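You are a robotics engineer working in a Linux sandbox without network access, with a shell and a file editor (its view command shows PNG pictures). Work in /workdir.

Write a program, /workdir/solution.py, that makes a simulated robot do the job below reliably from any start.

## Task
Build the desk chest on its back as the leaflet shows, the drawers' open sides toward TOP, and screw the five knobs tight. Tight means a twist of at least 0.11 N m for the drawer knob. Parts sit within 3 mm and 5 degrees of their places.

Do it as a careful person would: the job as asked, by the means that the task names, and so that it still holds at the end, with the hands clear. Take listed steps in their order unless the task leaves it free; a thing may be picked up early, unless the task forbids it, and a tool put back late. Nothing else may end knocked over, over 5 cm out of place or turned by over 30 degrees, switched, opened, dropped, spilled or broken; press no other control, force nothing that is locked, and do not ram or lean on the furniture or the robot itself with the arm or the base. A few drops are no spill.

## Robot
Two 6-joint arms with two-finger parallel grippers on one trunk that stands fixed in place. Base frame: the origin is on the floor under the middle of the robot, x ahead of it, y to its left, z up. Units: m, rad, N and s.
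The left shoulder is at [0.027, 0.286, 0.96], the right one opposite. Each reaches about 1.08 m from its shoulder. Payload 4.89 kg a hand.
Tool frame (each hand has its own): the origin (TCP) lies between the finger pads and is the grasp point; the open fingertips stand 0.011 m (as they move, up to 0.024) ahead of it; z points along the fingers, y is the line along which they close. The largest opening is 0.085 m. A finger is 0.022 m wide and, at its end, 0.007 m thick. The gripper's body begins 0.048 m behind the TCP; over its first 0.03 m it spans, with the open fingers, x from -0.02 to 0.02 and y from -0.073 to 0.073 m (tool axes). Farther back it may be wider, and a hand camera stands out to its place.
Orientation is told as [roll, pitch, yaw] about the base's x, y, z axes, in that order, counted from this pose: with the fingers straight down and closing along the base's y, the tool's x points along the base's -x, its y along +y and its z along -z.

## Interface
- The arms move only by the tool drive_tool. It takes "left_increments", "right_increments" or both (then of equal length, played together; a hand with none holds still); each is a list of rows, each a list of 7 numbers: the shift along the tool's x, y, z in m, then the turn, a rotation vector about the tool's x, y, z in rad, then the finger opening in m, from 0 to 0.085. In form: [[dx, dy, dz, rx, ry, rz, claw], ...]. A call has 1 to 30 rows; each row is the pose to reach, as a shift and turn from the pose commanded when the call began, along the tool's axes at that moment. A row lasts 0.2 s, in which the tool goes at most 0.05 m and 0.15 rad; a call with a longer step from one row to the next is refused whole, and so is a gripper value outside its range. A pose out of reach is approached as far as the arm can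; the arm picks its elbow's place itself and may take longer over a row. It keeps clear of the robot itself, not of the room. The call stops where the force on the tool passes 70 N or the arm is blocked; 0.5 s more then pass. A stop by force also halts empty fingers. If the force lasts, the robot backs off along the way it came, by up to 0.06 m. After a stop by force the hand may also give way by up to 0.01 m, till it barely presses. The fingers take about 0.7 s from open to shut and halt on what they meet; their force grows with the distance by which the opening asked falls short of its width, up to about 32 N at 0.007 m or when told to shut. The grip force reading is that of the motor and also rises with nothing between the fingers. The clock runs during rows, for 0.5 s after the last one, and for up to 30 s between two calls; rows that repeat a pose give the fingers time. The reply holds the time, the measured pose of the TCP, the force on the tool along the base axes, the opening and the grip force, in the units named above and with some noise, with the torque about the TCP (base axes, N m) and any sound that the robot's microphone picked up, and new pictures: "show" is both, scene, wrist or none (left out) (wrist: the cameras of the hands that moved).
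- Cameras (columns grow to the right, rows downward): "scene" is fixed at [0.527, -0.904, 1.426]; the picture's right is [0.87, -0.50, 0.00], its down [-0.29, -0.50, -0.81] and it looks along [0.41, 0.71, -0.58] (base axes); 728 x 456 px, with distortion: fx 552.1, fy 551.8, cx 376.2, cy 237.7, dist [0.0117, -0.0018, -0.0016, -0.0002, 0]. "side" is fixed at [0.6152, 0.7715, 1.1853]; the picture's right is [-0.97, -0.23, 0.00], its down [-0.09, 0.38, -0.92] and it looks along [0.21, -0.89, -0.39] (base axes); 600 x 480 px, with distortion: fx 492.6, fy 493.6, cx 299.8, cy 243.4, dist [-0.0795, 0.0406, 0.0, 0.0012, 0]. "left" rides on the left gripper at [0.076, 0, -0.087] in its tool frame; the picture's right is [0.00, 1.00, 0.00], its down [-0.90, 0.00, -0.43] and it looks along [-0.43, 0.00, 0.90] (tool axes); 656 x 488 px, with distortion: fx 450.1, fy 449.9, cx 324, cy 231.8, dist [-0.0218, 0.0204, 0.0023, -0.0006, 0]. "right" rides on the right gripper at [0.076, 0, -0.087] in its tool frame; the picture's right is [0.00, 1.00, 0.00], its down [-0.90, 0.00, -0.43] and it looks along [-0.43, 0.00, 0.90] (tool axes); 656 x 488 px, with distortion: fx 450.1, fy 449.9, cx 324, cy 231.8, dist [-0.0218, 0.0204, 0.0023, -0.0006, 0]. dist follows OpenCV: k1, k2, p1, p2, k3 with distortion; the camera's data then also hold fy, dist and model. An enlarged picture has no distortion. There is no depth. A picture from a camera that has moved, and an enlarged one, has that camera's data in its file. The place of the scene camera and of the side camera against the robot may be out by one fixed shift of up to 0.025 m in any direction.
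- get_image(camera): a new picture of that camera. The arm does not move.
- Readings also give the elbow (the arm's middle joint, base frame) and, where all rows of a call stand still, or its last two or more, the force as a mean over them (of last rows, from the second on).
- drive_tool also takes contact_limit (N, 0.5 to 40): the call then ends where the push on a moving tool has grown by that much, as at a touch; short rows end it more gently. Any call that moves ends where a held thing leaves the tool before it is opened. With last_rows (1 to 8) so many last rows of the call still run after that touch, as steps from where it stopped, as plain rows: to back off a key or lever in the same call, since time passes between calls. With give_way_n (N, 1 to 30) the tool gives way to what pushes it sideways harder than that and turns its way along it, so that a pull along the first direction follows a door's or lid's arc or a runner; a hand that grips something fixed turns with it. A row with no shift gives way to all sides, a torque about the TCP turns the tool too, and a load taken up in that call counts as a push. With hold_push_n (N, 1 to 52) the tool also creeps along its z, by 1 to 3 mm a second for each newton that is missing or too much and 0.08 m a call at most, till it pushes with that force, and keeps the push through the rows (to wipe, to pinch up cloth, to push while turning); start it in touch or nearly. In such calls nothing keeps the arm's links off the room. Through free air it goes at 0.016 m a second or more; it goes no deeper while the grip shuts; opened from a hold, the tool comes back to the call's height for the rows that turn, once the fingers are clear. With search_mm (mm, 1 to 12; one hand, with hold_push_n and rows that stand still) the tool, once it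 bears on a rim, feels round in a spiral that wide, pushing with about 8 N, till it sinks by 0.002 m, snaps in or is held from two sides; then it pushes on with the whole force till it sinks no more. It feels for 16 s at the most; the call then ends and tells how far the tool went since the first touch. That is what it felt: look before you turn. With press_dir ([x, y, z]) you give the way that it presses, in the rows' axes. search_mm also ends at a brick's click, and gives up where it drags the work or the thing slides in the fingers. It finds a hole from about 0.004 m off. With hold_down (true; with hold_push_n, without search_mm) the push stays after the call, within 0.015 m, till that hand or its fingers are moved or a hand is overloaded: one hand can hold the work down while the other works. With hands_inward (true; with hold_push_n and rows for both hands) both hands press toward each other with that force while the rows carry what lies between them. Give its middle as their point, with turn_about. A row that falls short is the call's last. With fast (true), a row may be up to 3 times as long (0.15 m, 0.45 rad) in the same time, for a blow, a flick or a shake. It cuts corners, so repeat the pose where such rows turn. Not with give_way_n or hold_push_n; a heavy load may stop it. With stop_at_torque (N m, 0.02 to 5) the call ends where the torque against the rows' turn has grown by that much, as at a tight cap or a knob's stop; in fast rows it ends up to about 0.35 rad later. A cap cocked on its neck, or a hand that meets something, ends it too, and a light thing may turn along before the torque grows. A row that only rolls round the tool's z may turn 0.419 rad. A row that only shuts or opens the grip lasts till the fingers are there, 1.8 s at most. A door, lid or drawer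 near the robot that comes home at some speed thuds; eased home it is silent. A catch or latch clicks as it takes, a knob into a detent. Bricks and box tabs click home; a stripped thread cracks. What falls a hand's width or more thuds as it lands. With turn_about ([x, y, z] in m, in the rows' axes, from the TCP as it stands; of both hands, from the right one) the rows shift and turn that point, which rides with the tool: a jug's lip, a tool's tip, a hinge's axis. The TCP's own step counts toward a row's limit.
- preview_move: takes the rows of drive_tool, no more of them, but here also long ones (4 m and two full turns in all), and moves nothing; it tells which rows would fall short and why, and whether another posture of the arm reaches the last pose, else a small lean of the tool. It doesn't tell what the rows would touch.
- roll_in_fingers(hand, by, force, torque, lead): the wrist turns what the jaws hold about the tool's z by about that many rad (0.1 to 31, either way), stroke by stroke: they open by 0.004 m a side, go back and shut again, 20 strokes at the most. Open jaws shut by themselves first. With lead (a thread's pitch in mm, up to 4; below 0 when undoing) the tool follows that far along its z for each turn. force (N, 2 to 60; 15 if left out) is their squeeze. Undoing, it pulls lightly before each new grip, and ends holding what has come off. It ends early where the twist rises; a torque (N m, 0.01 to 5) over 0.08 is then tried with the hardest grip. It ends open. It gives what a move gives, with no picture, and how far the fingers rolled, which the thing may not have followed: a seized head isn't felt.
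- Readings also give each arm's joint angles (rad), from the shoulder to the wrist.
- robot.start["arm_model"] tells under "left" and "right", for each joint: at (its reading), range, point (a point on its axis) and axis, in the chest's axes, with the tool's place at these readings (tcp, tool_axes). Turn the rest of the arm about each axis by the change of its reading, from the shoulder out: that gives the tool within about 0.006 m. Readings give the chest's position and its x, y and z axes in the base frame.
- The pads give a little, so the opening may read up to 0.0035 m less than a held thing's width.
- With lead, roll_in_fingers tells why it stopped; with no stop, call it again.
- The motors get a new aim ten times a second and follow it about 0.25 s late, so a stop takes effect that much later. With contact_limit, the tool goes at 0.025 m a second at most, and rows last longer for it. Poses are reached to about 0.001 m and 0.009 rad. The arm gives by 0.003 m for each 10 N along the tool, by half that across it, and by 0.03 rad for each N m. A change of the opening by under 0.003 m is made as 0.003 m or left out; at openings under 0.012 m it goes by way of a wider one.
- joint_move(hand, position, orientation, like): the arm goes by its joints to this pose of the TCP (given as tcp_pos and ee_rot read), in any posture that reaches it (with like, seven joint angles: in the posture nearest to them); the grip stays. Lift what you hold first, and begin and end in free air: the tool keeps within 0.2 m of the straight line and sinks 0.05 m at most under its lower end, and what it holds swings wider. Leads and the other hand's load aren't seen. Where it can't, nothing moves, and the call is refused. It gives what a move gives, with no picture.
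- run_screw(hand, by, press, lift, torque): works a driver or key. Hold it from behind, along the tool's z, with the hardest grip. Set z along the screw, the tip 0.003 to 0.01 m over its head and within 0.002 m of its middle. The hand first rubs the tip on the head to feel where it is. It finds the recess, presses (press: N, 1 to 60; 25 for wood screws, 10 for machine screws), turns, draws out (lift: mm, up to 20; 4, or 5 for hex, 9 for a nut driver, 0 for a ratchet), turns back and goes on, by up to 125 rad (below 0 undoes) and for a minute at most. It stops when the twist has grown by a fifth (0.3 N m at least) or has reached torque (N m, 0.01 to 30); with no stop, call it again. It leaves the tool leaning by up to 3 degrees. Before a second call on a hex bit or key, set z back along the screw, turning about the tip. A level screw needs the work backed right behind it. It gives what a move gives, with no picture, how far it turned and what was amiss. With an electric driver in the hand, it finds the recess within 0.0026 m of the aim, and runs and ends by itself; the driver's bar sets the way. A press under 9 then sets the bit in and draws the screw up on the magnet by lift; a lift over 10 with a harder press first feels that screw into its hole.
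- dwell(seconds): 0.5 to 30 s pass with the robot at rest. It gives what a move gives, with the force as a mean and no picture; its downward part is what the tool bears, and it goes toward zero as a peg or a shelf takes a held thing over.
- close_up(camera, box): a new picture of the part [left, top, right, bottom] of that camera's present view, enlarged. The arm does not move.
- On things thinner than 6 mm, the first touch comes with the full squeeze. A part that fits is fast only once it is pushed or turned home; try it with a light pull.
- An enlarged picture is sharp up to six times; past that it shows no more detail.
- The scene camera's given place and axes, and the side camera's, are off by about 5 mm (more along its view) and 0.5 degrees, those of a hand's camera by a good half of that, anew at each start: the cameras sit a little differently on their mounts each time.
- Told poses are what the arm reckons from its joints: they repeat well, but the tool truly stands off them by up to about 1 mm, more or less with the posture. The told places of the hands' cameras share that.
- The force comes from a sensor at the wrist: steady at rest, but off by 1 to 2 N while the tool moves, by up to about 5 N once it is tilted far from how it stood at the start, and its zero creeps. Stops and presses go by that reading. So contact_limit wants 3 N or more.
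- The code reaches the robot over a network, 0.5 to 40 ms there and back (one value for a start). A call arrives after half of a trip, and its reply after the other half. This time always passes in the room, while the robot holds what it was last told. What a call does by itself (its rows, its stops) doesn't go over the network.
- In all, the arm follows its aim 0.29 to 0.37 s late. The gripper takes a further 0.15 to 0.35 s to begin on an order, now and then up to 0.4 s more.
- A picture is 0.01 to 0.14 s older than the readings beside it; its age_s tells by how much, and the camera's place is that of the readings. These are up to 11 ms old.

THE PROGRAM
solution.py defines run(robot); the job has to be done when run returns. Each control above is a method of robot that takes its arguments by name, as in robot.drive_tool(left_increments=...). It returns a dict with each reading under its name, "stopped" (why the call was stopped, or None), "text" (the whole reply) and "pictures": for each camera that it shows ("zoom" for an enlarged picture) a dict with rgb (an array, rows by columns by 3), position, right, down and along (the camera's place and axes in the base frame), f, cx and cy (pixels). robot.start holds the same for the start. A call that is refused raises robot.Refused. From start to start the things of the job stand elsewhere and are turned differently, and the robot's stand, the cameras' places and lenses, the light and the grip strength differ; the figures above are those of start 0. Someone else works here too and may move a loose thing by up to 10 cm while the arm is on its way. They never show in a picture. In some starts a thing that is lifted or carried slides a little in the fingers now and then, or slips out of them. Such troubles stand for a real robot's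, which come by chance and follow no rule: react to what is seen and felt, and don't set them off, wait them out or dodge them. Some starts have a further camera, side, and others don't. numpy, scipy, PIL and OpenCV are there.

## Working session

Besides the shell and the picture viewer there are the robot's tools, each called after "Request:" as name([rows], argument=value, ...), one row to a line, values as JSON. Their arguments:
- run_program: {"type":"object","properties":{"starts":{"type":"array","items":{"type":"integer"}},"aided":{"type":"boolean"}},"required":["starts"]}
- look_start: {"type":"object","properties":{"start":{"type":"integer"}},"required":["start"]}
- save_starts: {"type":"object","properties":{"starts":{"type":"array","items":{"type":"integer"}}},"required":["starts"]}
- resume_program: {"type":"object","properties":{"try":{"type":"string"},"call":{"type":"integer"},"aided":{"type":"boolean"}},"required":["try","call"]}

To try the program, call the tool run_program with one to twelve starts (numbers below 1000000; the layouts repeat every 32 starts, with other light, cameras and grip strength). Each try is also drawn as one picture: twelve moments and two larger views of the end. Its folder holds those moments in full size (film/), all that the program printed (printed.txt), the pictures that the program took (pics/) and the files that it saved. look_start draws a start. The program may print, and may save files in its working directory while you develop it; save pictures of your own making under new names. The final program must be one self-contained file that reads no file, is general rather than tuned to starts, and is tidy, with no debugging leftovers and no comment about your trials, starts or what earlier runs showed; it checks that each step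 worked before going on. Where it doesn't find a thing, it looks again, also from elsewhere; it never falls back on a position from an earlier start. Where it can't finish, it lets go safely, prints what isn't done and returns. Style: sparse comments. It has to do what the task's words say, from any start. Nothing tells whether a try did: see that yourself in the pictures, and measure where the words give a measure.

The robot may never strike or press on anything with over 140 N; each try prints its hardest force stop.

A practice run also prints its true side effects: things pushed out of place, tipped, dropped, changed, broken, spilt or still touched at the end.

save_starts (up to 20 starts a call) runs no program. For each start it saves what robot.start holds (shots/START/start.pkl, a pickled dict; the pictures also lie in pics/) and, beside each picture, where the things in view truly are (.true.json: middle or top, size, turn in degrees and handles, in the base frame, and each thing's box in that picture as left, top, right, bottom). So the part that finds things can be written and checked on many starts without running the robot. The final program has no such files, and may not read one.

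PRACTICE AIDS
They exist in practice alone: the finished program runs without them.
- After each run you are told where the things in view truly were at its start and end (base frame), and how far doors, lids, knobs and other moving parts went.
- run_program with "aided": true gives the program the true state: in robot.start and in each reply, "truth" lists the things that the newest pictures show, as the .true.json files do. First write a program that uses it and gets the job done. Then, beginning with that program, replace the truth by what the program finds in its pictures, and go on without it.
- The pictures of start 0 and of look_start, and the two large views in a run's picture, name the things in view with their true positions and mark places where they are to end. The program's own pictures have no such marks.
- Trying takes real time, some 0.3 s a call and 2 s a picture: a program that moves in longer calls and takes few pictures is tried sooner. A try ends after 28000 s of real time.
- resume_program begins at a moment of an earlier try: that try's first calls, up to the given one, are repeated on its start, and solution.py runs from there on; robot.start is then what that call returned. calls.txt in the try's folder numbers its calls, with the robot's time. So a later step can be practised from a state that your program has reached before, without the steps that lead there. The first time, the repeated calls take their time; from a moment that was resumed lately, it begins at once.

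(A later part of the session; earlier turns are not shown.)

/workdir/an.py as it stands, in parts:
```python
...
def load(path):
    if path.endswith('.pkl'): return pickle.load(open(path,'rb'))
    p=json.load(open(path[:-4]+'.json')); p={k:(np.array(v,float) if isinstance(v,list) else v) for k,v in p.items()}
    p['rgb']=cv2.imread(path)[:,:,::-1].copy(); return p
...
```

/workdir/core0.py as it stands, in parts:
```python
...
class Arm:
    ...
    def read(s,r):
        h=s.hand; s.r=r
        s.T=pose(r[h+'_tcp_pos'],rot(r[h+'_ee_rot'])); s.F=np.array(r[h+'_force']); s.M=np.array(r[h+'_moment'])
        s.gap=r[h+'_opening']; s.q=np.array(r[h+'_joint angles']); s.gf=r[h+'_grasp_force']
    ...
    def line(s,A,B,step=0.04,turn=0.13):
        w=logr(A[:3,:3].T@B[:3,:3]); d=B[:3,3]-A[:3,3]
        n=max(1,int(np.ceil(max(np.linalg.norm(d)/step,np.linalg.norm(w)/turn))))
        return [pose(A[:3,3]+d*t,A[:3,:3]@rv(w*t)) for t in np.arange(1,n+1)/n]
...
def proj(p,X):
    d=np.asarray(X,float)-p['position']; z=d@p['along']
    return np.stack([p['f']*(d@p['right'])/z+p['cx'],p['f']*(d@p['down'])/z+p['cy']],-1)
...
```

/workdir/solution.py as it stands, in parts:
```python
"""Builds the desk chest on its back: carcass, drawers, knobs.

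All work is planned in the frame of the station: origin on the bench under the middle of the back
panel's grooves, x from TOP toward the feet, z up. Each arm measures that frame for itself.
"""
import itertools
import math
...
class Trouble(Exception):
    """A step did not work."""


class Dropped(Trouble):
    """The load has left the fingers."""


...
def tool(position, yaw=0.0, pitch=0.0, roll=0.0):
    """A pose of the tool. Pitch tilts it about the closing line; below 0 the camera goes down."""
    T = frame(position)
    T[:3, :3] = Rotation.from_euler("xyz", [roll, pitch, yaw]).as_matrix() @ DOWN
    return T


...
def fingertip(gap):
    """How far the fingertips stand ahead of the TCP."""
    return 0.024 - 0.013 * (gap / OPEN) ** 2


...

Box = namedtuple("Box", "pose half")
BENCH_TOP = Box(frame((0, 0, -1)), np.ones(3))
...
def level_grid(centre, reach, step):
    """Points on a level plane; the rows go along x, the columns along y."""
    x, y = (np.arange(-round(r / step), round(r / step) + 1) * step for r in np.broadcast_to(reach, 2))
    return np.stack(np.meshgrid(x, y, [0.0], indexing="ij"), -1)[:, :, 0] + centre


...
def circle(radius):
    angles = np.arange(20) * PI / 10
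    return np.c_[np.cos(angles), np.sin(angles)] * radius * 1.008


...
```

View /workdir/tmp/a.png

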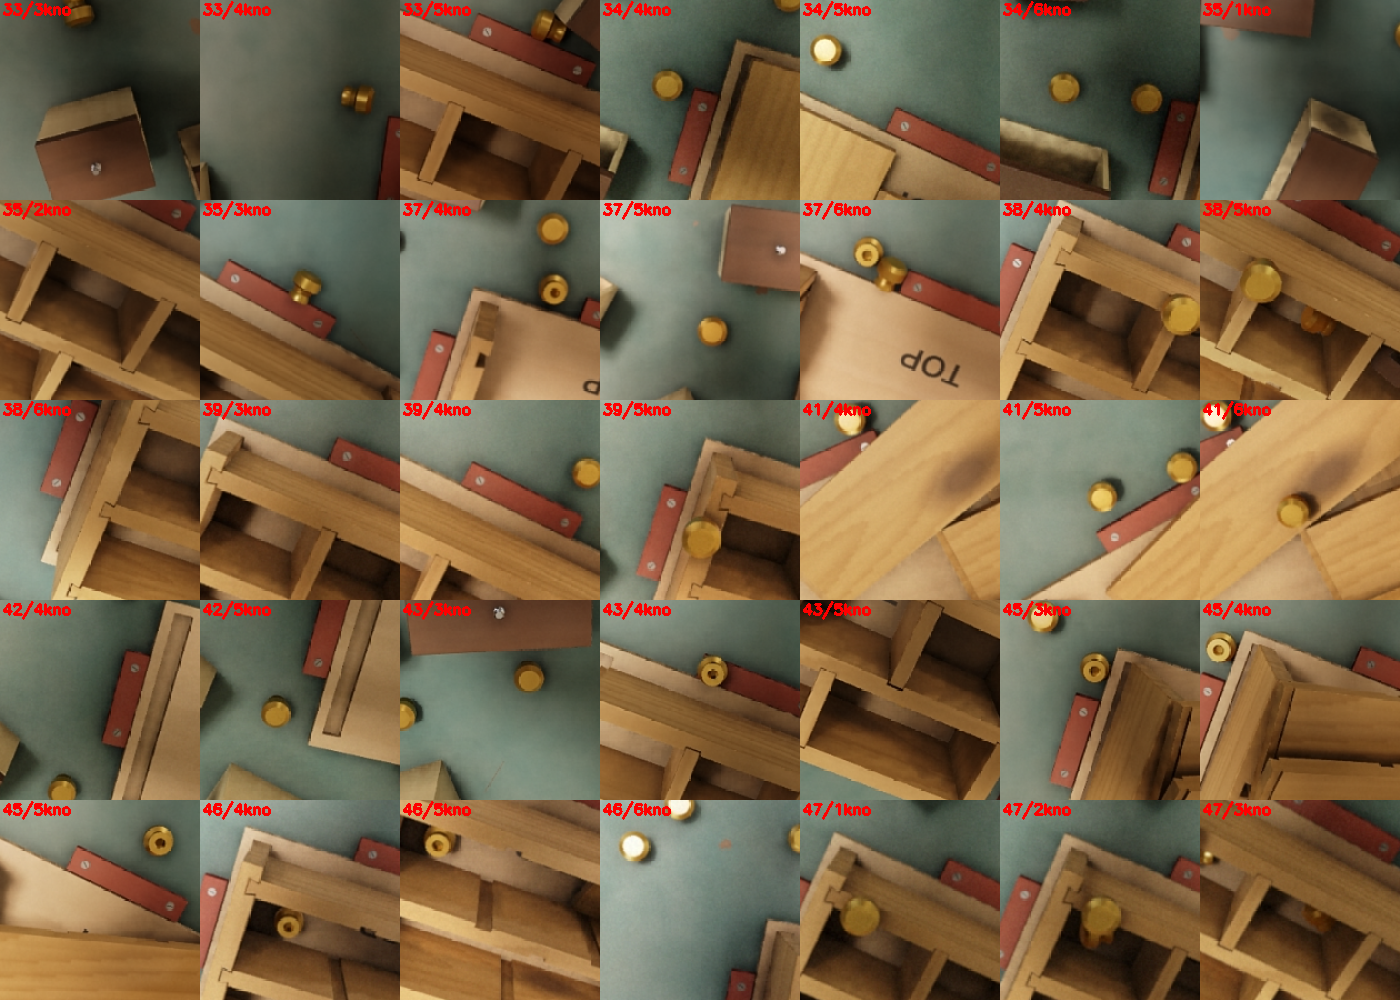

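View /workdir/tmp/b.png

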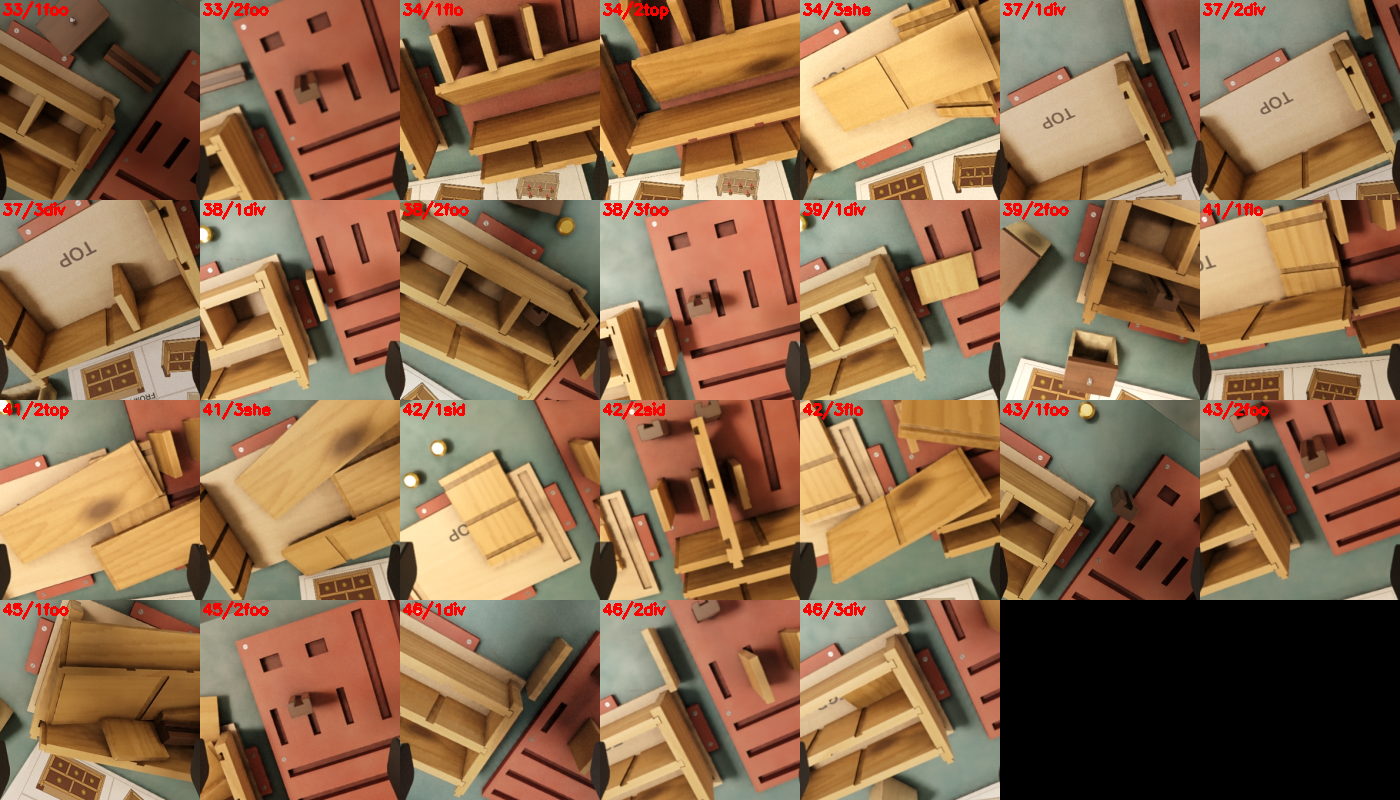

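```bash
cd /workdir && rm src/?_*.py src/x[1-7].py && cat > src/a_base.py <<'P'
"""Builds the desk chest on its back: carcass, drawers, knobs.

All work is planned in the frame of the station: origin on the bench under the middle of the back
panel's grooves, x from TOP toward the feet, z up. Each arm measures that frame for itself.
Poses are 4 x 4 matrices; most functions also take stacks of them.
"""
import itertools
import math
from collections import namedtuple
from functools import cached_property

import cv2
import numpy as np
from scipy.optimize import least_squares
from scipy.spatial.transform import Rotation

PI = math.pi
DOWN = np.diag([-1.0, 1.0, -1.0, 1.0])
OPEN = 0.085
inv = np.linalg.inv
norm = np.linalg.norm


class Trouble(Exception):
    """A step did not work."""


class Dropped(Trouble):
    """The load has left the fingers."""


# ---------------------------------------------------------------- geometry

def vectors(*parts):
    return np.stack(np.broadcast_arrays(*parts), -1).astype(float)


def table(*columns):
    """All combinations of the values, one to a row."""
    return np.stack(np.meshgrid(*columns, indexing="ij"), -1).reshape(-1, len(columns))


def unit(v):
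    return v / np.maximum(norm(v, axis=-1, keepdims=True), 1e-12)


def frame(position=(0, 0, 0), turn=(0, 0, 0)):
    position, turn = np.broadcast_arrays(position, turn)
    T = np.zeros(turn.shape[:-1] + (4, 4))
    T[..., :3, :3] = Rotation.from_rotvec(np.array(turn, float).reshape(-1, 3)).as_matrix().reshape(T[..., :3, :3].shape)
    T[..., :3, 3], T[..., 3, 3] = position, 1
    return T


def upright(position, yaw=0.0):
    return frame(position, vectors(0, 0, yaw))


def tool(position, yaw=0.0, pitch=0.0, roll=0.0):
    """A pose of the tool. Pitch tilts it about the closing line; below 0 the camera goes down."""
    return upright(position, yaw) @ frame(turn=vectors(0, pitch, 0)) @ frame(turn=vectors(roll, 0, 0)) @ DOWN


def turn_of(T):
    return Rotation.from_matrix(T[..., :3, :3].reshape(-1, 3, 3)).as_rotvec().reshape(T[..., 0, :3].shape)


def place(T):
    return T[..., :3, 3]


def shifted(T, x=0.0, y=0.0, z=0.0):
    return frame(vectors(x, y, z)) @ T


def turned(T, turn, about):
    return frame(about, turn) @ frame(-np.asarray(about)) @ T


def carry(T, points):
    points = np.asarray(points, float)
    return points @ np.swapaxes(T[..., :3, :3], -1, -2) + (T[..., None, :3, 3] if points.ndim > 1 else place(T))


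def wrap(angle):
    return (angle + PI) % (2 * PI) - PI


Box = namedtuple("Box", "pose half")


def block(x, y, z):
    low, high = np.transpose([x, y, z])
    return Box(frame((low + high) / 2), (high - low) / 2)


def corners(box):
    return carry(box.pose, table((-1, 1), (-1, 1), (-1, 1)) * box.half)


def clearance(centres, radii, boxes, far=0.06):
    """The least distance of each set of balls from the boxes; below 0 where they overlap."""
    least = np.full(centres.shape[:-2], far)
    if centres.size:
        low, high = (edge(centres.reshape(-1, 3), 0) for edge in (np.min, np.max))
        for box in boxes:
            extent = abs(box.pose[:3, :3]) @ box.half + far + np.max(radii)
            if np.all((place(box.pose) + extent > low) & (place(box.pose) - extent < high)):
                beyond = abs((centres - place(box.pose)) @ box.pose[:3, :3]) - box.half
                distance = norm(np.maximum(beyond, 0), axis=-1) + np.minimum(beyond.max(-1), 0)
                least = np.minimum(least, (distance - radii).min(-1))
    return least


def ray_hits(box, eye, rays):
    """How many lengths of each ray it takes from the eye to the box."""
    origin, rays = (eye - place(box.pose)) @ box.pose[:3, :3], rays @ box.pose[:3, :3] + 1e-12
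    one, other = (box.half - origin) / rays, (-box.half - origin) / rays
    enters, leaves = np.minimum(one, other).max(-1), np.maximum(one, other).min(-1)
    return np.where((enters < leaves) & (leaves > 0), enters, np.inf)


def level_grid(centre, reach, step):
    """Points on a level plane; the rows go along x, the columns along y."""
    x, y = (np.arange(-round(r / step), round(r / step) + 1) * step for r in np.broadcast_to(reach, 2))
    return vectors(x[:, None], y, 0) + centre


def fingertip(gap):
    """How far the fingertips stand ahead of the TCP."""
    return 0.024 - 0.013 * (gap / OPEN) ** 2


def hand_balls(gap):
    """Centres and radii of balls that fill the hand, in the tool frame; the fingers come first."""
    tip, pad = fingertip(gap), gap / 2
    knuckle = tip - 0.089 - 0.1 * gap
    pairs = [(0.0075, pad + 0.0035, tip - 0.0035, 0.0035), (0.0045, pad + 0.007, tip - 0.013, 0.007),
             (0.0045, pad + 0.007, tip - 0.025, 0.007), (0.007, pad + 0.010, tip - 0.042, 0.009),
             (0.004, pad + 0.023, tip - 0.049, 0.008), (0.012, pad / 2 + 0.0125, tip / 2 - 0.061, 0.007)]
    finger = [(sign * x, y, z, r) for x, y, z, r in pairs for sign in (-1, 1)]
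    finger += [(0, pad / 2 + 0.040, (tip - 0.049 + knuckle) / 2, 0.011), (0, 0.057, knuckle, 0.012)]
    body = [(0.008, 0, -0.060, 0.012), (-0.008, 0, -0.060, 0.012), (0, 0, -0.125, 0.044), (0, 0, -0.175, 0.046),
            (-0.045, 0, -0.098, 0.026), (0.087, 0, -0.097, 0.022)]
    balls = np.array(finger + [(x, -y, z, r) for x, y, z, r in finger] + body)
    return balls[:, :3], balls[:, 3]
P
cat > src/b_shapes.py <<'P'


# ---------------------------------------------------------------- the shapes of the things

X, Y, Z = np.eye(3)
HALF_TURNS = frame(turn=PI * np.array([0 * X, X, Y, Z]))
PANEL_TOP, RACK_TOP, RIM = 0.010, 0.018, 0.095
KNOB_WIDTH, STUD, DRAWER_HEIGHT = 0.023, 0.009, 0.085


def edge_points(a, b, one, other, spacing=0.004):
    """Points along an edge, each with the edge's direction and the normals of its two faces."""
    a, b = np.array(a, float), np.array(b, float)
    count = max(1, round(norm(b - a) / spacing))
    return [(a + (b - a) * (k + 0.5) / count, unit(b - a), one, other) for k in range(count)]


def prism_edges(outline, bottom, top, spacing=0.004):
    """The edges of an upright prism on an anticlockwise outline, without the hollow upright ones."""
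    points = vectors(*np.transpose(outline), 0)
    outward = unit(np.cross(np.roll(points, -1, 0) - points, Z))
    edges = []
    for a, b, before, out in zip(points, np.roll(points, -1, 0), np.roll(outward, 1, 0), outward):
        edges += edge_points(a + top * Z, b + top * Z, out, Z, spacing)
        edges += edge_points(a + bottom * Z, b + bottom * Z, out, -Z, spacing)
        if np.cross(before, out)[2] > 0.5:
            edges += edge_points(a + bottom * Z, a + top * Z, before, out, spacing)
    return edges


def rectangle(length, width):
    return np.array([(-1, -1), (1, -1), (1, 1), (-1, 1)]) * (length / 2, width / 2)


def notches(places, y, mouth, bottom, depth):
    """Corners of notches in a face at y, in anticlockwise order."""
    way = -np.sign(y)
    return [(x + way * dx / 2, y + way * dy) for x in sorted(places, reverse=y > 0)
            for dx, dy in ((-mouth, 0), (-bottom, depth), (bottom, depth), (mouth, 0))]


def tongue(x, thickness, root):
    """Corners of a board's end at x with its dovetail, in anticlockwise order."""
    way = np.sign(x)
    half = [(0, thickness), (0, root), (0.006, root + 0.002)]
    return ([(x + way * dx, -way * dy / 2) for dx, dy in half] + [(x + way * dx, way * dy / 2) for dx, dy in half[::-1]])


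class Shape:
    """A kind of thing, in a frame at its middle with z up as it stands in the chest."""

    def __init__(self, name, body, edges, turns=(0,), solids=None, guide=0.085):
        self.name, self.body, self.guide = name, body, guide
        self.edges, self.turns, self.solids = np.array(edges), HALF_TURNS[list(turns)], solids or [body]
        self.height = 2 * body.half[2]
        self.core = carry(body.pose, table(*(np.linspace(-1, 1, 2 + int(half / 0.012)) * max(half - 0.004, 0.001)
                                             for half in body.half)))

    def boxes(self, T):
        return [Box(T @ box.pose, box.half) for box in self.solids]


def prism(name, outline, length, width, height, turns, **more):
    body = block(length, (-width / 2, width / 2), (-height / 2, height / 2))
    return Shape(name, body, prism_edges(outline, -height / 2, height / 2), turns, **more)


def board(name, front, back):
    outline = (notches(back, -0.006, 0.011, 0.011, 0.003) + tongue(0.1165, 0.012, 0.008)
               + notches(front, 0.006, 0.011, 0.011, 0.003) + tongue(-0.1165, 0.012, 0.008))
    return prism(name, outline, (-0.1165, 0.1165), 0.012, 0.085, (0, 2))


def drawer(name, length):
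    """The front is up and the open side toward -y."""
    x, y, z, front, wall = length / 2, 0.025, DRAWER_HEIGHT / 2, DRAWER_HEIGHT / 2 - 0.010, 0.005
    edges = prism_edges(rectangle(length, 2 * y), -z, z)
    ring = vectors(*rectangle(length, 2 * y).T, front)
    for a, b, out in zip(ring, np.roll(ring, -1, 0), (-Y, X, Y, -X)):
        edges += edge_points(a, b, out, out)
    mouth = [(wall - x, -y, front), (wall - x, -y, wall - z), (x - wall, -y, wall - z), (x - wall, -y, front)]
    for a, b in zip(mouth, mouth[1:]):
        edges += edge_points(a, b, -Y, -Y)
    solids = [block((-x, x), (-y, y), (front, z)), block((-x, x), (y - wall, y), (-z, z)),
              block((-x, x), (-y, y), (-z, wall - z)), block((-x, wall - x), (-y, y), (-z, z)),
              block((x - wall, x), (-y, y), (-z, z)), block((-0.003, 0.003), (-0.003, 0.003), (z, z + STUD))]
    return Shape(name, block((-x, x), (-y, y), (-z, z)), edges, solids=solids)


def knob():
    profile = np.array([(3, -11.5), (8.5, -11.5), (8.5, -8), (6, -3), (11.5, -0.5), (11.5, 7.7), (7.9, 11.8), (0, 11.8)]) / 1000
    normals = unit(np.diff(profile, axis=0)[:, ::-1] * (1, -1))
    edges = []
    for k, angle in itertools.product((0, 1, 2, 4, 5, 6), np.arange(0, 2 * PI, PI / 12)):
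        spin = np.array([(math.cos(angle), math.sin(angle), 0), Z])
        edges.append((profile[k] @ spin, np.cross(Z, spin[0]), normals[max(k - 1, 0)] @ spin, normals[k] @ spin))
    solids = [block((-0.0105, 0.0105), (-0.0105, 0.0105), (-0.0005, 0.010)), block((-0.006, 0.006), (-0.006, 0.006), (-0.0115, 0))]
    return Shape("knob", block(*[(-0.0115, 0.0115)] * 3), edges, solids=solids, guide=STUD)


SLOTS = (-0.069, -0.006, 0.057)
SIDE = prism("side", [(-0.0825, -0.007), *tongue(0.0765, 0.014, 0.007), *notches(SLOTS, 0.007, 0.009, 0.011, 0.0065),
                      (-0.0825, 0.007)], (-0.0825, 0.0765), 0.014, 0.090, (0,), guide=0.005)
FLOOR, TOP, SHELF = board("floor", [0], []), board("top", [], [-0.0405, 0.0405]), board("shelf", [-0.0405, 0.0405], [0])
DIVIDER = prism("divider", rectangle(0.056, 0.010), (-0.028, 0.028), 0.010, 0.085, (0, 1, 2, 3))
FOOT = prism("foot", [(-0.010, -0.014), (0.007, -0.014), (0.010, -0.011), (0.010, 0.011), (0.007, 0.014), (-0.010, 0.014),
                      (-0.010, 0.004), (-0.0035, 0.005), (-0.0035, -0.005), (-0.010, -0.004)],
             (-0.010, 0.010), 0.028, 0.085, (0, 1))
SMALL, WIDE, KNOB = drawer("small drawer", 0.070), drawer("wide drawer", 0.110), knob()
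BOARDS, DRAWERS = (FLOOR, TOP, SHELF), (SMALL, WIDE)

BENCH = block((-0.25, 0.45), (-0.65, 0.6), (-0.05, 0))
FIXTURES = [BENCH, block((-0.0907, 0.0963), (-0.14, 0.14), (0, PANEL_TOP)), block((-0.111, 0.117), (-0.048, 0.048), (0, PANEL_TOP)),
            block((-0.043, 0.033), (-0.16, 0.16), (0, PANEL_TOP)), block((-0.203, 0.14), (0.187, 0.453), (0, RACK_TOP))]
P
cat > src/c_vision.py <<'P'


# ---------------------------------------------------------------- pictures

BINS = 8


def redness(rgb):
    return (rgb[..., 0] - rgb[..., 1]) / (rgb[..., 0] + rgb[..., 1] + 10)


def yellowness(rgb):
    return (rgb[..., 1] - rgb[..., 2]) / (rgb[..., 1] + rgb[..., 2] + 10)


def sample(image, pixels):
    flat = pixels.reshape(-1, 2).astype(np.float32)
    rows = np.resize(flat, (len(flat) // 512 + 1, 512, 2))
    values = cv2.remap(image, rows[..., 0], rows[..., 1], cv2.INTER_LINEAR, borderMode=cv2.BORDER_REPLICATE)
    return values.reshape(-1, *image.shape[2:])[:len(flat)].reshape(pixels.shape[:-1] + image.shape[2:])


class View:
    """A hand camera's picture, without distortion, and the camera's pose in the station frame."""

    def __init__(self, picture, arm):
        self.focal = np.array([picture["f"], picture.get("fy", picture["f"])])
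        self.middle = np.array([picture["cx"], picture["cy"]])
        self.size = np.array(picture["rgb"].shape[1::-1])
        lens = np.c_[np.r_[np.diag(self.focal), [[0, 0]]], [*self.middle, 1]]
        maps = cv2.initUndistortRectifyMap(lens, np.array(picture.get("dist", [0.0] * 5)), None, lens, self.size, cv2.CV_32F)
        self.rgb = cv2.remap(picture["rgb"].astype(np.float32), *maps, cv2.INTER_CUBIC, borderMode=cv2.BORDER_REPLICATE).clip(0)
        self.told = frame(picture["position"])
        axes = np.stack([picture["right"], picture["down"], picture["along"]], 1)
        self.told[:3, :3] = Rotation.from_matrix(axes).as_matrix()
        self.pose = inv(arm.station) @ self.told @ arm.mount
        self.eye = place(self.pose)
        centres, radii = hand_balls(arm.gap)
        self.fingers = np.zeros(self.size[::-1], np.uint8)
        for centre, radius in zip(carry(arm.pose, centres[:-4]), radii):
            depth = (centre - self.eye) @ self.pose[:3, 2]
            if depth > 0.02:
                cv2.circle(self.fingers, self.project(centre).astype(int).tolist(), int((radius + 0.003) / depth * self.focal[0]), 1, -1)

    def project(self, points, pose=None):
        pose = self.pose if pose is None else pose
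        local = (np.asarray(points, float) - place(pose)) @ pose[:3, :3]
        return local[..., :2] / np.maximum(local[..., 2:], 1e-3) * self.focal + self.middle

    def rays(self, pixels):
        return vectors(*np.moveaxis((pixels - self.middle) / self.focal, -1, 0), 1) @ self.pose[:3, :3].T

    def shows(self, points, border=3):
        pixels = self.project(points)
        return np.all((pixels >= border) & (pixels < self.size - border), -1) & (sample(self.fingers, pixels) == 0)

    def colours(self, points):
        return sample(self.rgb, self.project(points))

    @cached_property
    def tones(self):
        """Brightness and two colour differences, on a logarithmic scale."""
        return np.log(self.rgb + 20) @ np.float32([[1 / 3, 1, 0.5], [1 / 3, -1, 0.5], [1 / 3, 0, -1]])

    @cached_property
    def contrast(self):
        """The strength of an edge at each pixel, from 0 to 255, for each direction that it may run in."""
        x, y = np.meshgrid(*[np.arange(-5, 6)] * 2)
        layers = []
        for angle in np.arange(BINS) * PI / BINS:
            along, across = x * math.cos(angle) + y * math.sin(angle), y * math.cos(angle) - x * math.sin(angle)
            kernel = across * np.exp(-across ** 2 / 1.8 - along ** 2 / 10)
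            layers.append(norm(cv2.filter2D(self.tones, -1, kernel * 2 / abs(kernel).sum()), axis=-1))
        layers = np.array(layers)
        layers *= np.clip(4 * layers / (layers.max(0) + 1e-6) - 2.4, 0, 1)
        return (255 * layers / (layers + 0.08)).astype(np.uint8)

    @cached_property
    def ridges(self):
        """The same, on the middle lines of the edges alone."""
        layers = []
        for k, layer in enumerate(self.contrast):
            across = [(1, 0), (1, -1), (0, 1), (1, 1)][round(k * 4 / BINS) % 4]
            beside = [np.roll(layer, np.multiply(across, way), (0, 1)) for way in (-1, 1)]
            layers.append(layer * (layer >= np.maximum(*beside)))
        return np.array(layers)

    @cached_property
    def segments(self):
        """The ends of the straight edges in the picture."""
        found = [cv2.createLineSegmentDetector().detect(np.clip(128 + 110 * (layer - np.median(layer)), 0, 255).astype(np.uint8))[0]
                 for layer in np.moveaxis(self.tones, -1, 0)[:2]]
        ends = np.concatenate([lines.reshape(-1, 2, 2) for lines in found if lines is not None] + [np.zeros((0, 2, 2))])
        return ends[norm(ends[:, 1] - ends[:, 0], axis=1) > 12]


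def direction_bin(along):
    return np.rint(np.arctan2(along[..., 1], along[..., 0]) * (BINS / PI)).astype(int) % BINS


class Sight:
    """A view together with what is known to stand in it, which hides other things and accounts for edges."""

    def __init__(self, view, known):
        self.view = view
        width, height = view.size
        self.depth = np.full((height // 2, width // 2), np.inf)
        rays = view.rays(vectors(np.arange(width // 2), np.arange(height // 2)[:, None]) * 2 + 0.5)
        for box in FIXTURES[1:] + [box for shape, T in known for box in shape.boxes(T)]:
            pixels = np.clip(view.project(corners(box)) / 2, 0, view.size // 2).astype(int)
            window = tuple(slice(low, high + 1) for low, high in zip(pixels.min(0)[::-1], pixels.max(0)[::-1]))
            self.depth[window] = np.minimum(self.depth[window], ray_hits(box, view.eye, rays[window]))
        self.depth[view.fingers[::2, ::2] > 0] = -1
        self.depth[:2], self.depth[-2:], self.depth[:, :2], self.depth[:, -2:] = -1, -1, -1, -1
        self.taken = np.zeros(view.contrast.shape, np.uint8)
        for shape, T in known:
            pixels, along, seen = self.trace(shape.edges, T)
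            for pixel, way in zip(pixels[seen], along[seen]):
                for k in direction_bin(way) + np.array([-1, 0, 1]):
                    cv2.line(self.taken[k % BINS], *np.rint([pixel - 2 * way, pixel + 2 * way]).astype(int).tolist(), 1, 3)

    def lookup(self, image, pixels, *layer):
        column, row = np.moveaxis(np.clip(np.rint(pixels), 0, np.array(image.shape[:-3:-1]) - 1).astype(int), -1, 0)
        return image[(*layer, row, column)]

    def in_front(self, pixels, depths):
        return (depths < self.lookup(self.depth, pixels / 2 - 0.25) + 0.004) & (depths > 0.02)

    def trace(self, edges, T):
        """Pixels of the edges' points, the way that a millimetre of edge runs there, and which points show."""
        view = self.view
        relative = inv(view.pose) @ T
        local, ways = carry(relative, edges[:, 0]), edges[:, 1] @ np.swapaxes(relative[..., :3, :3], -1, -2)
        depths = np.maximum(local[..., 2:], 1e-3)
        flat = local[..., :2] / depths
        pixels = flat * view.focal + view.middle
        along = (ways[..., :2] - flat * ways[..., 2:]) / depths * (view.focal / 1000)
        eye = np.einsum("...j,...jk->...k", view.eye - place(T), T[..., :3, :3])
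        facing = np.maximum(*(eye @ edges[:, k].T - np.sum(edges[:, 0] * edges[:, k], -1) for k in (2, 3)))
        return pixels, along, (facing > 0.04 * depths[..., 0]) & self.in_front(pixels, depths[..., 0])

    def spread(self, slack):
        """How well an edge that nothing known accounts for lies near each pixel, from 0 to 255."""
        fresh = (self.view.ridges >> self.taken).reshape(-1, self.view.size[0])
        wide = [cv2.dilate(fresh, cv2.getStructuringElement(cv2.MORPH_ELLIPSE, (2 * r + 1,) * 2)) for r in (slack - 1, slack)]
        return (wide[0] // 2 + wide[1] // 2).reshape(self.taken.shape)

    @cached_property
    def loose(self):
        return self.spread(3)

    @cached_property
    def tight(self):
        return self.spread(2)


class Scene:
    """Finds shapes in several views."""

    def __init__(self, views, known):
        self.sights = [Sight(view, known) for view in views]
        self.solids = [BENCH] + [box for shape, T in known for box in shape.boxes(T)]

    def match(self, edges, poses, maps="tight"):
        """How well the edges lie on edges in the pictures, from 0 to about 0.8, for each pose."""
        total, count = np.zeros((2,) + poses.shape[:-2])
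        for sight in self.sights:
            pixels, along, seen = sight.trace(edges, poses)
            total += np.sum(sight.lookup(getattr(sight, maps), pixels, direction_bin(along)) * seen, -1) / 255
            count += seen.sum(-1)
        return total / (count + 0.04 * len(edges) * len(self.sights))

    def best(self, edges, poses, count, maps="loose"):
        scores = np.concatenate([self.match(edges, part, maps) for part in np.array_split(poses, len(poses) // 2000 + 1)])
        return poses[np.argsort(-scores)[:count]]

    def refine(self, shape, T, freedom=(0.004,) * 3 + (0.05,) * 3, axes=np.eye(4), slacks=(5, 4, 3, 2, 1.5, 1.5)):
        """Draws the pose onto the nearest edges. The freedom is that of shifts and turns in axes fixed to the shape."""
        moved = np.zeros(6)
        for slack in slacks:
            offsets, rows, pivot = np.arange(-slack - 1, slack + 1.1, 0.5), [], T @ axes
            for sight in self.sights:
                view = sight.view
                pixels, along, seen = sight.trace(shape.edges, T)
                if not seen.any():
                    continue
                points, pixels, along = carry(T, shape.edges[seen, 0]), pixels[seen], along[seen]
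                across = unit(along[:, ::-1] * (1, -1))
                spots = pixels[:, None] + offsets[:, None] * across[:, None]
                spots[..., 1] += direction_bin(along)[:, None] * view.size[1]
                profile = sample(view.contrast.reshape(-1, view.size[0]), spots) / 255
                left, here, right = profile[:, :-4], profile[:, 2:-2], profile[:, 4:]
                merit = here * (here >= profile[:, 1:-3]) * (here > profile[:, 3:-1]) * np.exp(-0.5 * (offsets[2:-2] / slack) ** 2)
                at = np.arange(len(points)), merit.argmax(1)
                miss = offsets[2:-2][at[1]] + np.clip((right - left)[at] / (4 * here - 2 * left - 2 * right + 1e-6)[at], -0.5, 0.5)
                pull = vectors(*(across * view.focal).T, -np.sum(across * (pixels - view.middle), 1))
                pull = pull @ view.pose[:3, :3].T / ((points - view.eye) @ view.pose[:3, 2])[:, None] @ pivot[:3, :3]
                rows.append(np.c_[pull, np.cross(carry(inv(pivot), points), pull), miss, merit[at] ** 2])
            if not rows:
                break
            slopes, misses, merits = np.split(np.concatenate(rows), [6, 7], 1)
            stiffness, step = 4 / np.square(np.maximum(freedom, 1e-6)), np.zeros((6, 1))
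            for width in (2, 0.7, 0.4, 0.3):
                weighted = slopes * merits / (1 + ((misses - slopes @ step) / (width * slack)) ** 2) ** 2
                step = np.linalg.solve(weighted.T @ slopes + np.diag(stiffness), weighted.T @ misses - (stiffness * moved)[:, None])
            moved += step[:, 0]
            T = pivot @ frame(*step.reshape(2, 3)) @ inv(axes)
        return T

    def lines(self, centre, reach, count):
        """Straight edges in space, near the centre, on which the views agree."""
        sides = []
        for sight in self.sights:
            ends = sight.view.segments
            middles, bins = ends.mean(1), direction_bin(ends[:, 1] - ends[:, 0])
            rays = unit(sight.view.rays(ends))
            near = norm(np.cross(centre - sight.view.eye, unit(rays.sum(1))), axis=1) < reach + 0.05
            keep = near & (sight.lookup(sight.taken, middles, bins) == 0) & (sight.lookup(sight.depth, middles / 2) > 0)
            sides.append((sight.view.eye, rays[keep], unit(np.cross(rays[keep, 0], rays[keep, 1]))))
        found = [np.zeros((0, 2, 3))]
        for (eye, rays, planes), (other_eye, other_rays, other_planes) in itertools.permutations(sides, 2):
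            lengths = (other_planes @ (other_eye - eye)) / (rays @ other_planes.T + 1e-9)
            ends = np.swapaxes(eye + lengths[..., None] * rays[:, :, None], 1, 2)
            inside = (norm(ends.mean(2) - centre, axis=-1) < reach) & (ends[..., 2].min(-1) > -0.004)
            mine, theirs = np.nonzero(inside & (abs(planes @ other_planes.T) < 0.97) & (ends[..., 2].max(-1) < 0.22))
            ends = ends[mine, theirs]
            aim, span = unit(ends.mean(1) - other_eye), other_rays[theirs]
            found.append(ends[np.sum((aim - span[:, 0]) * (aim - span[:, 1]), 1) < 0])
        ends = np.concatenate(found)
        points = ends[:, :1] + np.linspace(0.1, 0.9, 6)[:, None] * (ends[:, 1:] - ends[:, :1])
        support = np.zeros(len(ends))
        for sight in self.sights:
            pixels = sight.view.project(points)
            seen = sight.in_front(pixels, (points - sight.view.eye) @ sight.view.pose[:3, 2])
            values = sight.lookup(sight.tight, pixels, direction_bin(pixels[:, -1] - pixels[:, 0])[:, None]) / 255
            support += np.mean((np.minimum(values, 0.6) - 0.2) * seen, 1)
        lengths = norm(ends[:, 1] - ends[:, 0], axis=1)
        worth, lines = (support - 0.7) * np.sqrt(lengths) * (lengths < 0.26), []
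        while len(lines) < count and len(worth) and worth.max() > 0:
            lines.append(ends[worth.argmax()])
            worth[np.minimum(*(norm(ends - line, axis=-1).max(1) for line in (lines[-1], lines[-1][::-1]))) < 0.008] = 0
        return lines

    def fits(self, shape, poses):
        """Whether the shape would be clear of what is known."""
        return clearance(carry(poses, shape.core), 0, self.solids, 0.001) > -0.002

    def box_poses(self, shape, lines):
        """Poses of the shape's body with a corner at the end of a line and an edge along it."""
        poses, spin = [np.zeros((0, 4, 4))], frame(turn=np.arange(0, 2 * PI, 0.06)[:, None] * X)
        for a, b in lines + [line[::-1] for line in lines]:
            along = unit(b - a)
            side = unit(np.cross(along, Z if abs(along[2]) < 0.9 else X))
            corner = np.r_[np.c_[along, side, np.cross(along, side), a], [[0, 0, 0, 1]]]
            for order in itertools.permutations(range(3)):
                half = shape.body.half[list(order)]
                if 0.5 * half[0] < norm(b - a) < 2 * half[0] + 0.008:
                    inner = frame(half)
                    inner[:3, :3] = np.eye(3)[list(order)] * np.linalg.det(np.eye(3)[list(order)])
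                    poses.append(corner @ spin @ inner)
        return np.concatenate(poses)

    def candidates(self, shape, lines, count=12):
        half = shape.body.half
        outline = np.array(prism_edges(rectangle(*2 * half[:2]), -half[2], half[2], half.max() / 3))
        poses = self.box_poses(shape, lines)
        poses = poses[place(poses)[:, 2] - abs(poses[:, 2, :3]) @ half > -0.005]
        poses = self.best(outline, poses, 1500) @ inv(shape.body.pose)
        poses, chosen = poses[self.fits(shape, poses)], []
        while len(poses) and len(chosen) < count:
            chosen.append(poses[0])
            relative = inv(poses[0]) @ poses
            poses = poses[norm(place(relative), axis=1) + abs(abs(relative[:, :3, :3]) @ half - half).max(1) > 0.008]
        return chosen
P
cat > tl.py <<'P'
import sys, glob, pickle, types, os, time, re
src=''.join(open('/workdir/src/'+f).read() for f in sorted(os.listdir('/workdir/src')) if f[1]=='_' and f.endswith('.py'))
open('/workdir/tmp/_all.py','w').write(src); exec(compile(src,'/workdir/tmp/_all.py','exec'))
np.set_printoptions(suppress=True, linewidth=200, precision=4)
def loadv(f,station=None,mount=None):
    d=pickle.load(open(f[:-4]+'.pkl','rb')); p=dict(d['picture']); p['rgb']=cv2.imread(f[:-4]+'.png')[:,:,::-1].copy()
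    a=types.SimpleNamespace(station=d['station'] if station is None else station,mount=d['mount'] if mount is None else mount,gap=d.get('gap',0.085),pose=d.get('tool',np.eye(4)))
    v=View(p,a); v.d=d; v.name=f; T=d['truth']; v.truth=T if isinstance(T,list) or T is None else T['things']; return v
class FakeRobot:
    def __init__(s,n=0): s.start=pickle.load(open(f'/workdir/shots/{n}/start.pkl','rb'))
def draw(sight,shape,T,k=3,pad=15,dots=True):
    v=sight.view; px,_,ok=sight.trace(shape.edges,T); lo=np.maximum(px.min(0)-pad,0).astype(int); hi=np.minimum(px.max(0)+pad,v.size).astype(int)
    if (hi-lo).min()<4: return np.zeros((10,10,3),np.uint8)
    im=cv2.resize((255*(v.rgb[lo[1]:hi[1],lo[0]:hi[0],::-1].clip(0,255)/255)**0.8).astype(np.uint8),None,fx=k,fy=k,interpolation=cv2.INTER_CUBIC)
    if dots:
        for p in px[ok]: cv2.circle(im,tuple((((p-lo+0.5)*k-0.5)*16).astype(int).tolist()),20,(255,255,0),-1,cv2.LINE_AA,4)
    return im
def sheet(ims,cols,size,out='tmp/a.png',labels=None):
    cells=[]
    for i,im in enumerate(ims):
        s=min(size[0]/im.shape[1],size[1]/im.shape[0]); r=cv2.resize(im,None,fx=s,fy=s,interpolation=cv2.INTER_AREA); c=np.zeros((size[1],size[0],3),np.uint8); c[:r.shape[0],:r.shape[1]]=r[:size[1],:size[0]]
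        if labels: cv2.putText(c,labels[i],(2,12),0,0.42,(255,255,255),3); cv2.putText(c,labels[i],(2,12),0,0.42,(0,0,200),1)
        cells.append(c)
    while len(cells)%cols: cells.append(cells[0]*0)
    cv2.imwrite(out,np.vstack([np.hstack(cells[i:i+cols]) for i in range(0,len(cells),cols)]))
P
cat > tmp/ds.py <<'P'
# dataset of run 026: cases with views, truth and known things
SH={'side':SIDE,'floor':FLOOR,'top':TOP,'shelf':SHELF,'divider':DIVIDER,'foot':FOOT,'knob':KNOB}
def tshape(t):
    n=t['name']; return SMALL if n=='small drawer' else WIDE if n=='wide drawer' else SH[n.split()[-1]]
def cases(kinds):
    for d in sorted(glob.glob('runs/026_start*')):
        for c in sorted(glob.glob(d+'/case*.pk')):
            k=re.search(r'case(\d+)',c)[1]; C=pickle.load(open(c,'rb')); kind=C['name'].split()[-1]
            if kind in kinds: yield d[-2:]+'/'+k,C,sorted(glob.glob(f'{d}/*_c{k}{kind}_?.png'))
def truths(vs):
    out={}
    for v in vs:
        for t in v.truth or []:
            c=carry(inv(v.d['station']),t['centre']); out[(t['name'],tuple(np.round(t['centre'],2)))]=(tshape(t),c,t['yaw'],t['tilt'])
    return list(out.values())
def knowns(C,tr):
    kn=[]
    for n,T in C['parts']:
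        s=SH[n.split()[-1]]; T=shifted(T,z=-s.height/2)
        if n=='left side': T=T@HALF_TURNS[1]
        if any(q is s and norm(c-place(T))<0.003 for q,c,_,_ in tr): kn.append((s,T))
    for l,T in C['drawers']:
        s=SMALL if l<0.1 else WIDE; T=shifted(T,z=-0.0425)
        if any(q is s and norm(c-place(T))<0.007 for q,c,_,_ in tr): kn.append((s,T))
    return kn
P
cat > tmp/v1.py <<'P'
exec(open('tl.py').read()); exec(open('tmp/ds.py').read())
ims=[];labs=[]
for name,C,fs in cases(sys.argv[1].split(',')):
    t0=time.time(); vs=[loadv(f) for f in fs]; tr=truths(vs); kn=knowns(C,tr)
    kind=C['name'].split()[-1]; shapes=DRAWERS if kind=='drawer' else [SH[kind]]
    stray=[x for x in tr if x[0] in shapes and not any(norm(x[1]-place(T))<0.007 for s,T in kn)]
    if not stray: print(name,'not in truth'); continue
    shape,c,yaw,tilt=min(stray,key=lambda x:norm(x[1]-C['p']))
    sc=Scene(vs,kn); t1=time.time(); L=sc.lines(C['p'],0.2,50); t2=time.time(); ca=sc.candidates(shape,L); t3=time.time()
    res=[]
    for T in ca:
        T=sc.refine(shape,T); res.append((float(sc.match(shape.edges,T)),T))
    res.sort(key=lambda r:-r[0]); t4=time.time()
    err=lambda T:min(norm(place(T)-x[1]) for x in stray if x[0] is shape)*1000
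    print(name,shape.name,'tilt',tilt,'L',len(L),' '.join('%.2f:%.0f'%(s,err(T)) for s,T in res[:6]),'t %.1f %.1f %.1f %.1f'%(t1-t0,t2-t1,t3-t2,t4-t3))
    if res: ims.append(draw(sc.sights[3],shape,res[0][1])); labs.append(name)
sheet(ims,7,(200,200),labels=labs)
P
python3 tmp/v1.py side,floor,top,shelf,divider,foot
```

```text
33/1 foot tilt 90 L 50 0.65:3 0.63:2 0.61:1 0.55:4 0.54:4 0.52:3 t 1.2 1.2 0.2 0.2
33/2 foot tilt 0 L 50  t 1.1 1.1 0.0 0.0
34/1 floor tilt 36 L 50 0.67:2 0.62:5 0.60:10 0.56:10 0.56:9 0.54:13 t 1.2 1.4 0.6 0.3
34/2 top tilt 0 L 50 0.64:2 0.64:2 0.60:74 0.55:8 0.54:77 0.52:21 t 1.1 1.9 0.6 0.3
34/3 shelf tilt 91 L 50 0.53:2 0.45:111 0.45:202 0.45:201 0.45:6 0.44:194 t 1.0 1.9 0.6 0.3
37/1 divider tilt 90 L 50 0.77:2 0.66:138 0.63:184 0.60:7 0.60:1 0.60:9 t 1.2 1.2 0.4 0.2
37/2 divider tilt 0 L 50 0.75:2 0.63:5 0.61:7 0.60:2 0.56:11 0.56:98 t 1.2 1.2 0.3 0.2
37/3 divider tilt 0 L 50 0.76:2 0.76:2 0.76:2 0.54:146 0.54:7 0.52:184 t 1.1 1.4 0.3 0.2
38/1 divider tilt 0 L 50  t 1.2 1.1 0.0 0.0
38/2 foot tilt 20 L 50 0.48:139 0.47:150 0.47:145 0.46:137 0.45:253 0.44:143 t 1.4 1.1 0.3 0.2
38/3 foot tilt 0 L 50  t 1.0 1.2 0.0 0.0
39/1 divider tilt 90 L 50 0.79:1 0.79:1 0.79:1 0.79:1 0.69:4 0.69:5 t 1.2 1.3 0.2 0.2
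39/2 foot tilt 0 L 50 0.59:238 0.58:249 0.57:227 0.57:241 0.56:243 0.55:235 t 1.3 1.2 0.4 0.2
41/1 floor tilt 11 L 50 0.71:1 0.66:1 0.59:4 0.56:248 0.56:248 0.54:249 t 1.1 1.8 0.9 0.3
41/2 top tilt 89 L 50 0.65:1 0.57:1 0.57:1 0.57:1 0.56:7 0.50:6 t 1.1 1.4 0.7 0.4
41/3 shelf tilt 111 L 50 0.51:157 0.49:157 0.47:159 0.43:114 0.42:142 0.42:103 t 1.3 1.4 0.9 0.4
42/1 side tilt 90 L 50 0.64:2 0.64:2 0.64:2 0.54:2 0.52:7 0.50:6 t 1.3 1.0 1.1 0.3
42/2 side tilt 151 L 50 0.61:1 0.52:159 0.51:4 0.50:145 0.47:9 0.44:7 t 1.3 1.4 0.8 0.3
42/3 floor tilt 32 L 50 0.65:1 0.61:1 0.54:6 0.51:7 0.49:172 0.48:180 t 1.3 1.2 0.9 0.3
43/1 foot tilt 0 L 50 0.51:164 0.49:165 0.48:164 0.44:165 0.43:162 0.43:166 t 1.2 1.6 0.1 0.2
43/2 foot tilt 0 L 50 0.50:186 0.47:167 0.43:190 0.36:189 0.34:155 0.34:154 t 1.3 1.4 0.1 0.3
45/1 foot tilt 115 L 50 0.57:192 0.57:195 0.53:193 0.52:201 0.51:210 0.50:201 t 1.0 2.2 0.4 0.2
45/2 foot tilt 0 L 50  t 1.1 2.0 0.0 0.0
46/1 divider tilt 90 L 50 0.75:2 0.69:152 0.69:193 0.68:224 0.67:241 0.64:228 t 1.4 0.7 0.2 0.2
46/2 divider tilt 90 L 50 0.76:2 0.70:1 0.66:116 0.65:162 0.60:165 0.59:1 t 1.1 0.8 0.2 0.2
46/3 divider tilt 90 L 50 0.74:2 0.67:1 0.67:162 0.65:76 0.63:163 0.62:115 t 1.2 0.8 0.6 0.2
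```

```bash
cd /workdir && cat > tmp/v2.py <<'P'
exec(open('tl.py').read()); exec(open('tmp/ds.py').read())
def st(c): 
    l=np.log(c+5); return '%5.2f %5.2f %3.0f'%(np.median(l[...,0]-l[...,1]),np.median(l[...,1]-l[...,2]),np.median(c[...,1]))
for d in sorted(glob.glob('runs/026_start*')):
  for h in 'lr':
    fs=sorted(glob.glob(d+'/*_cal_%s.png'%h)); last=pickle.load(open(sorted(glob.glob(d+'/*_%s.pkl'%h))[-1],'rb')); v=loadv(fs[1],last['station'],last['mount'])
    P={'bench':(-0.13,0.12,0),'rack':(-0.12,0.205,0.018),'stop':(-0.101,0,0.01),'panel':(0.03,0.03,0.01),'divtop':(-0.064,0.206,0.089),'divface':(-0.064,0.201,0.06),'foottop':(-0.154,0.225,0.089),'footface':(-0.169,0.234,0.06)}
    print(d[-2:],h,' | '.join(k[:5]+' '+(st(v.colours(level_grid(p,0.001,0.001))) if v.shows(np.array([p])).all() else '-') for k,p in P.items()))
P
python3 tmp/v2.py | cut -c1-200 | head -16; python3 - <<'P'
exec(open('/workdir/tl.py').read())
import os; os.chdir('/workdir')
ims=[cv2.imread(f) for s in (33,38,46) for f in sorted(glob.glob(f'runs/026_start{s}/*_cal_?.png'))[0:10:9]]
sheet(ims,3,(440,330))
P
```

```text
33 l bench -0.04  0.14 145 | rack  0.56  0.31  90 | stop  0.52  0.25 109 | panel  0.15  0.29 197 | divto  0.34  0.65 115 | divfa  0.40  0.61 104 | foott - | footf -
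33 r bench  0.01  0.30  44 | rack  0.77  0.43  49 | stop  0.87  0.38  30 | panel  0.20  0.34 143 | divto - | divfa  0.47  0.83  66 | foott - | footf -
34 l bench -0.04  0.14 187 | rack  0.57  0.32 114 | stop  0.53  0.28 141 | panel  0.06  0.32 240 | divto  0.37  0.67 135 | divfa  0.40  0.64 130 | foott - | footf -
34 r bench -0.10  0.30  51 | rack  0.65  0.40  67 | stop  0.75  0.36  46 | panel  0.13  0.32 178 | divto - | divfa  0.37  0.75  86 | foott - | footf -
35 l bench -0.09  0.09 136 | rack  0.52  0.26  83 | stop  0.49  0.20 106 | panel  0.11  0.25 189 | divto  0.30  0.61 109 | divfa  0.36  0.56  99 | foott - | footf -
35 r bench -0.08  0.22  56 | rack  0.66  0.34  68 | stop  0.78  0.32  46 | panel  0.13  0.27 179 | divto  0.25  0.50 139 | divfa  0.37  0.71  89 | foott - | footf -
37 l bench -0.03  0.11 145 | rack  0.56  0.29  88 | stop  0.48  0.22 112 | panel  0.14  0.22 177 | divto  0.31  0.56 123 | divfa  0.36  0.55 115 | foott - | footf -
37 r bench -0.04  0.24  75 | rack  0.66  0.36  79 | stop  0.75  0.36  66 | panel  0.14  0.22 204 | divto  0.26  0.48 157 | divfa  0.39  0.71 107 | foott - | footf -
38 l bench -0.04  0.10 181 | rack  0.55  0.27 111 | stop  0.45  0.22 141 | panel  0.11  0.19 222 | divto  0.30  0.58 148 | divfa  0.34  0.55 142 | foott - | footf -
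38 r bench -0.07  0.22  86 | rack  0.58  0.34  86 | stop  0.83  0.38  44 | panel  0.09  0.22 196 | divto  0.21  0.49 160 | divfa  0.33  0.68 115 | foott - | footf -
39 l bench -0.06  0.11 185 | rack  0.51  0.28 116 | stop  0.41  0.23 154 | panel  0.08  0.21 234 | divto  0.28  0.55 155 | divfa  0.33  0.52 147 | foott - | footf -
39 r bench -0.04  0.26  85 | rack  0.62  0.36 101 | stop  0.74  0.34  71 | panel  0.08  0.25 234 | divto - | divfa  0.37  0.71 132 | foott - | footf -
41 l bench -0.03  0.16 138 | rack  0.60  0.34  86 | stop  0.55  0.27 109 | panel  0.16  0.31 184 | divto  0.38  0.68  95 | divfa  0.42  0.67  96 | foott - | footf -
41 r bench -0.11  0.22  80 | rack  0.66  0.39  79 | stop  0.79  0.33  48 | panel  0.15  0.31 195 | divto  0.28  0.59 144 | divfa  0.37  0.75 109 | foott - | footf -
42 l bench -0.04  0.17 158 | rack  0.58  0.36  95 | stop  0.54  0.29 122 | panel  0.16  0.33 204 | divto  0.33  0.65 132 | divfa  0.38  0.63 117 | foott - | footf -
42 r bench -0.08  0.30  58 | rack  0.68  0.41  64 | stop  0.78  0.39  46 | panel  0.16  0.33 170 | divto  0.28  0.58 127 | divfa  0.39  0.75  83 | foott - | footf -
```

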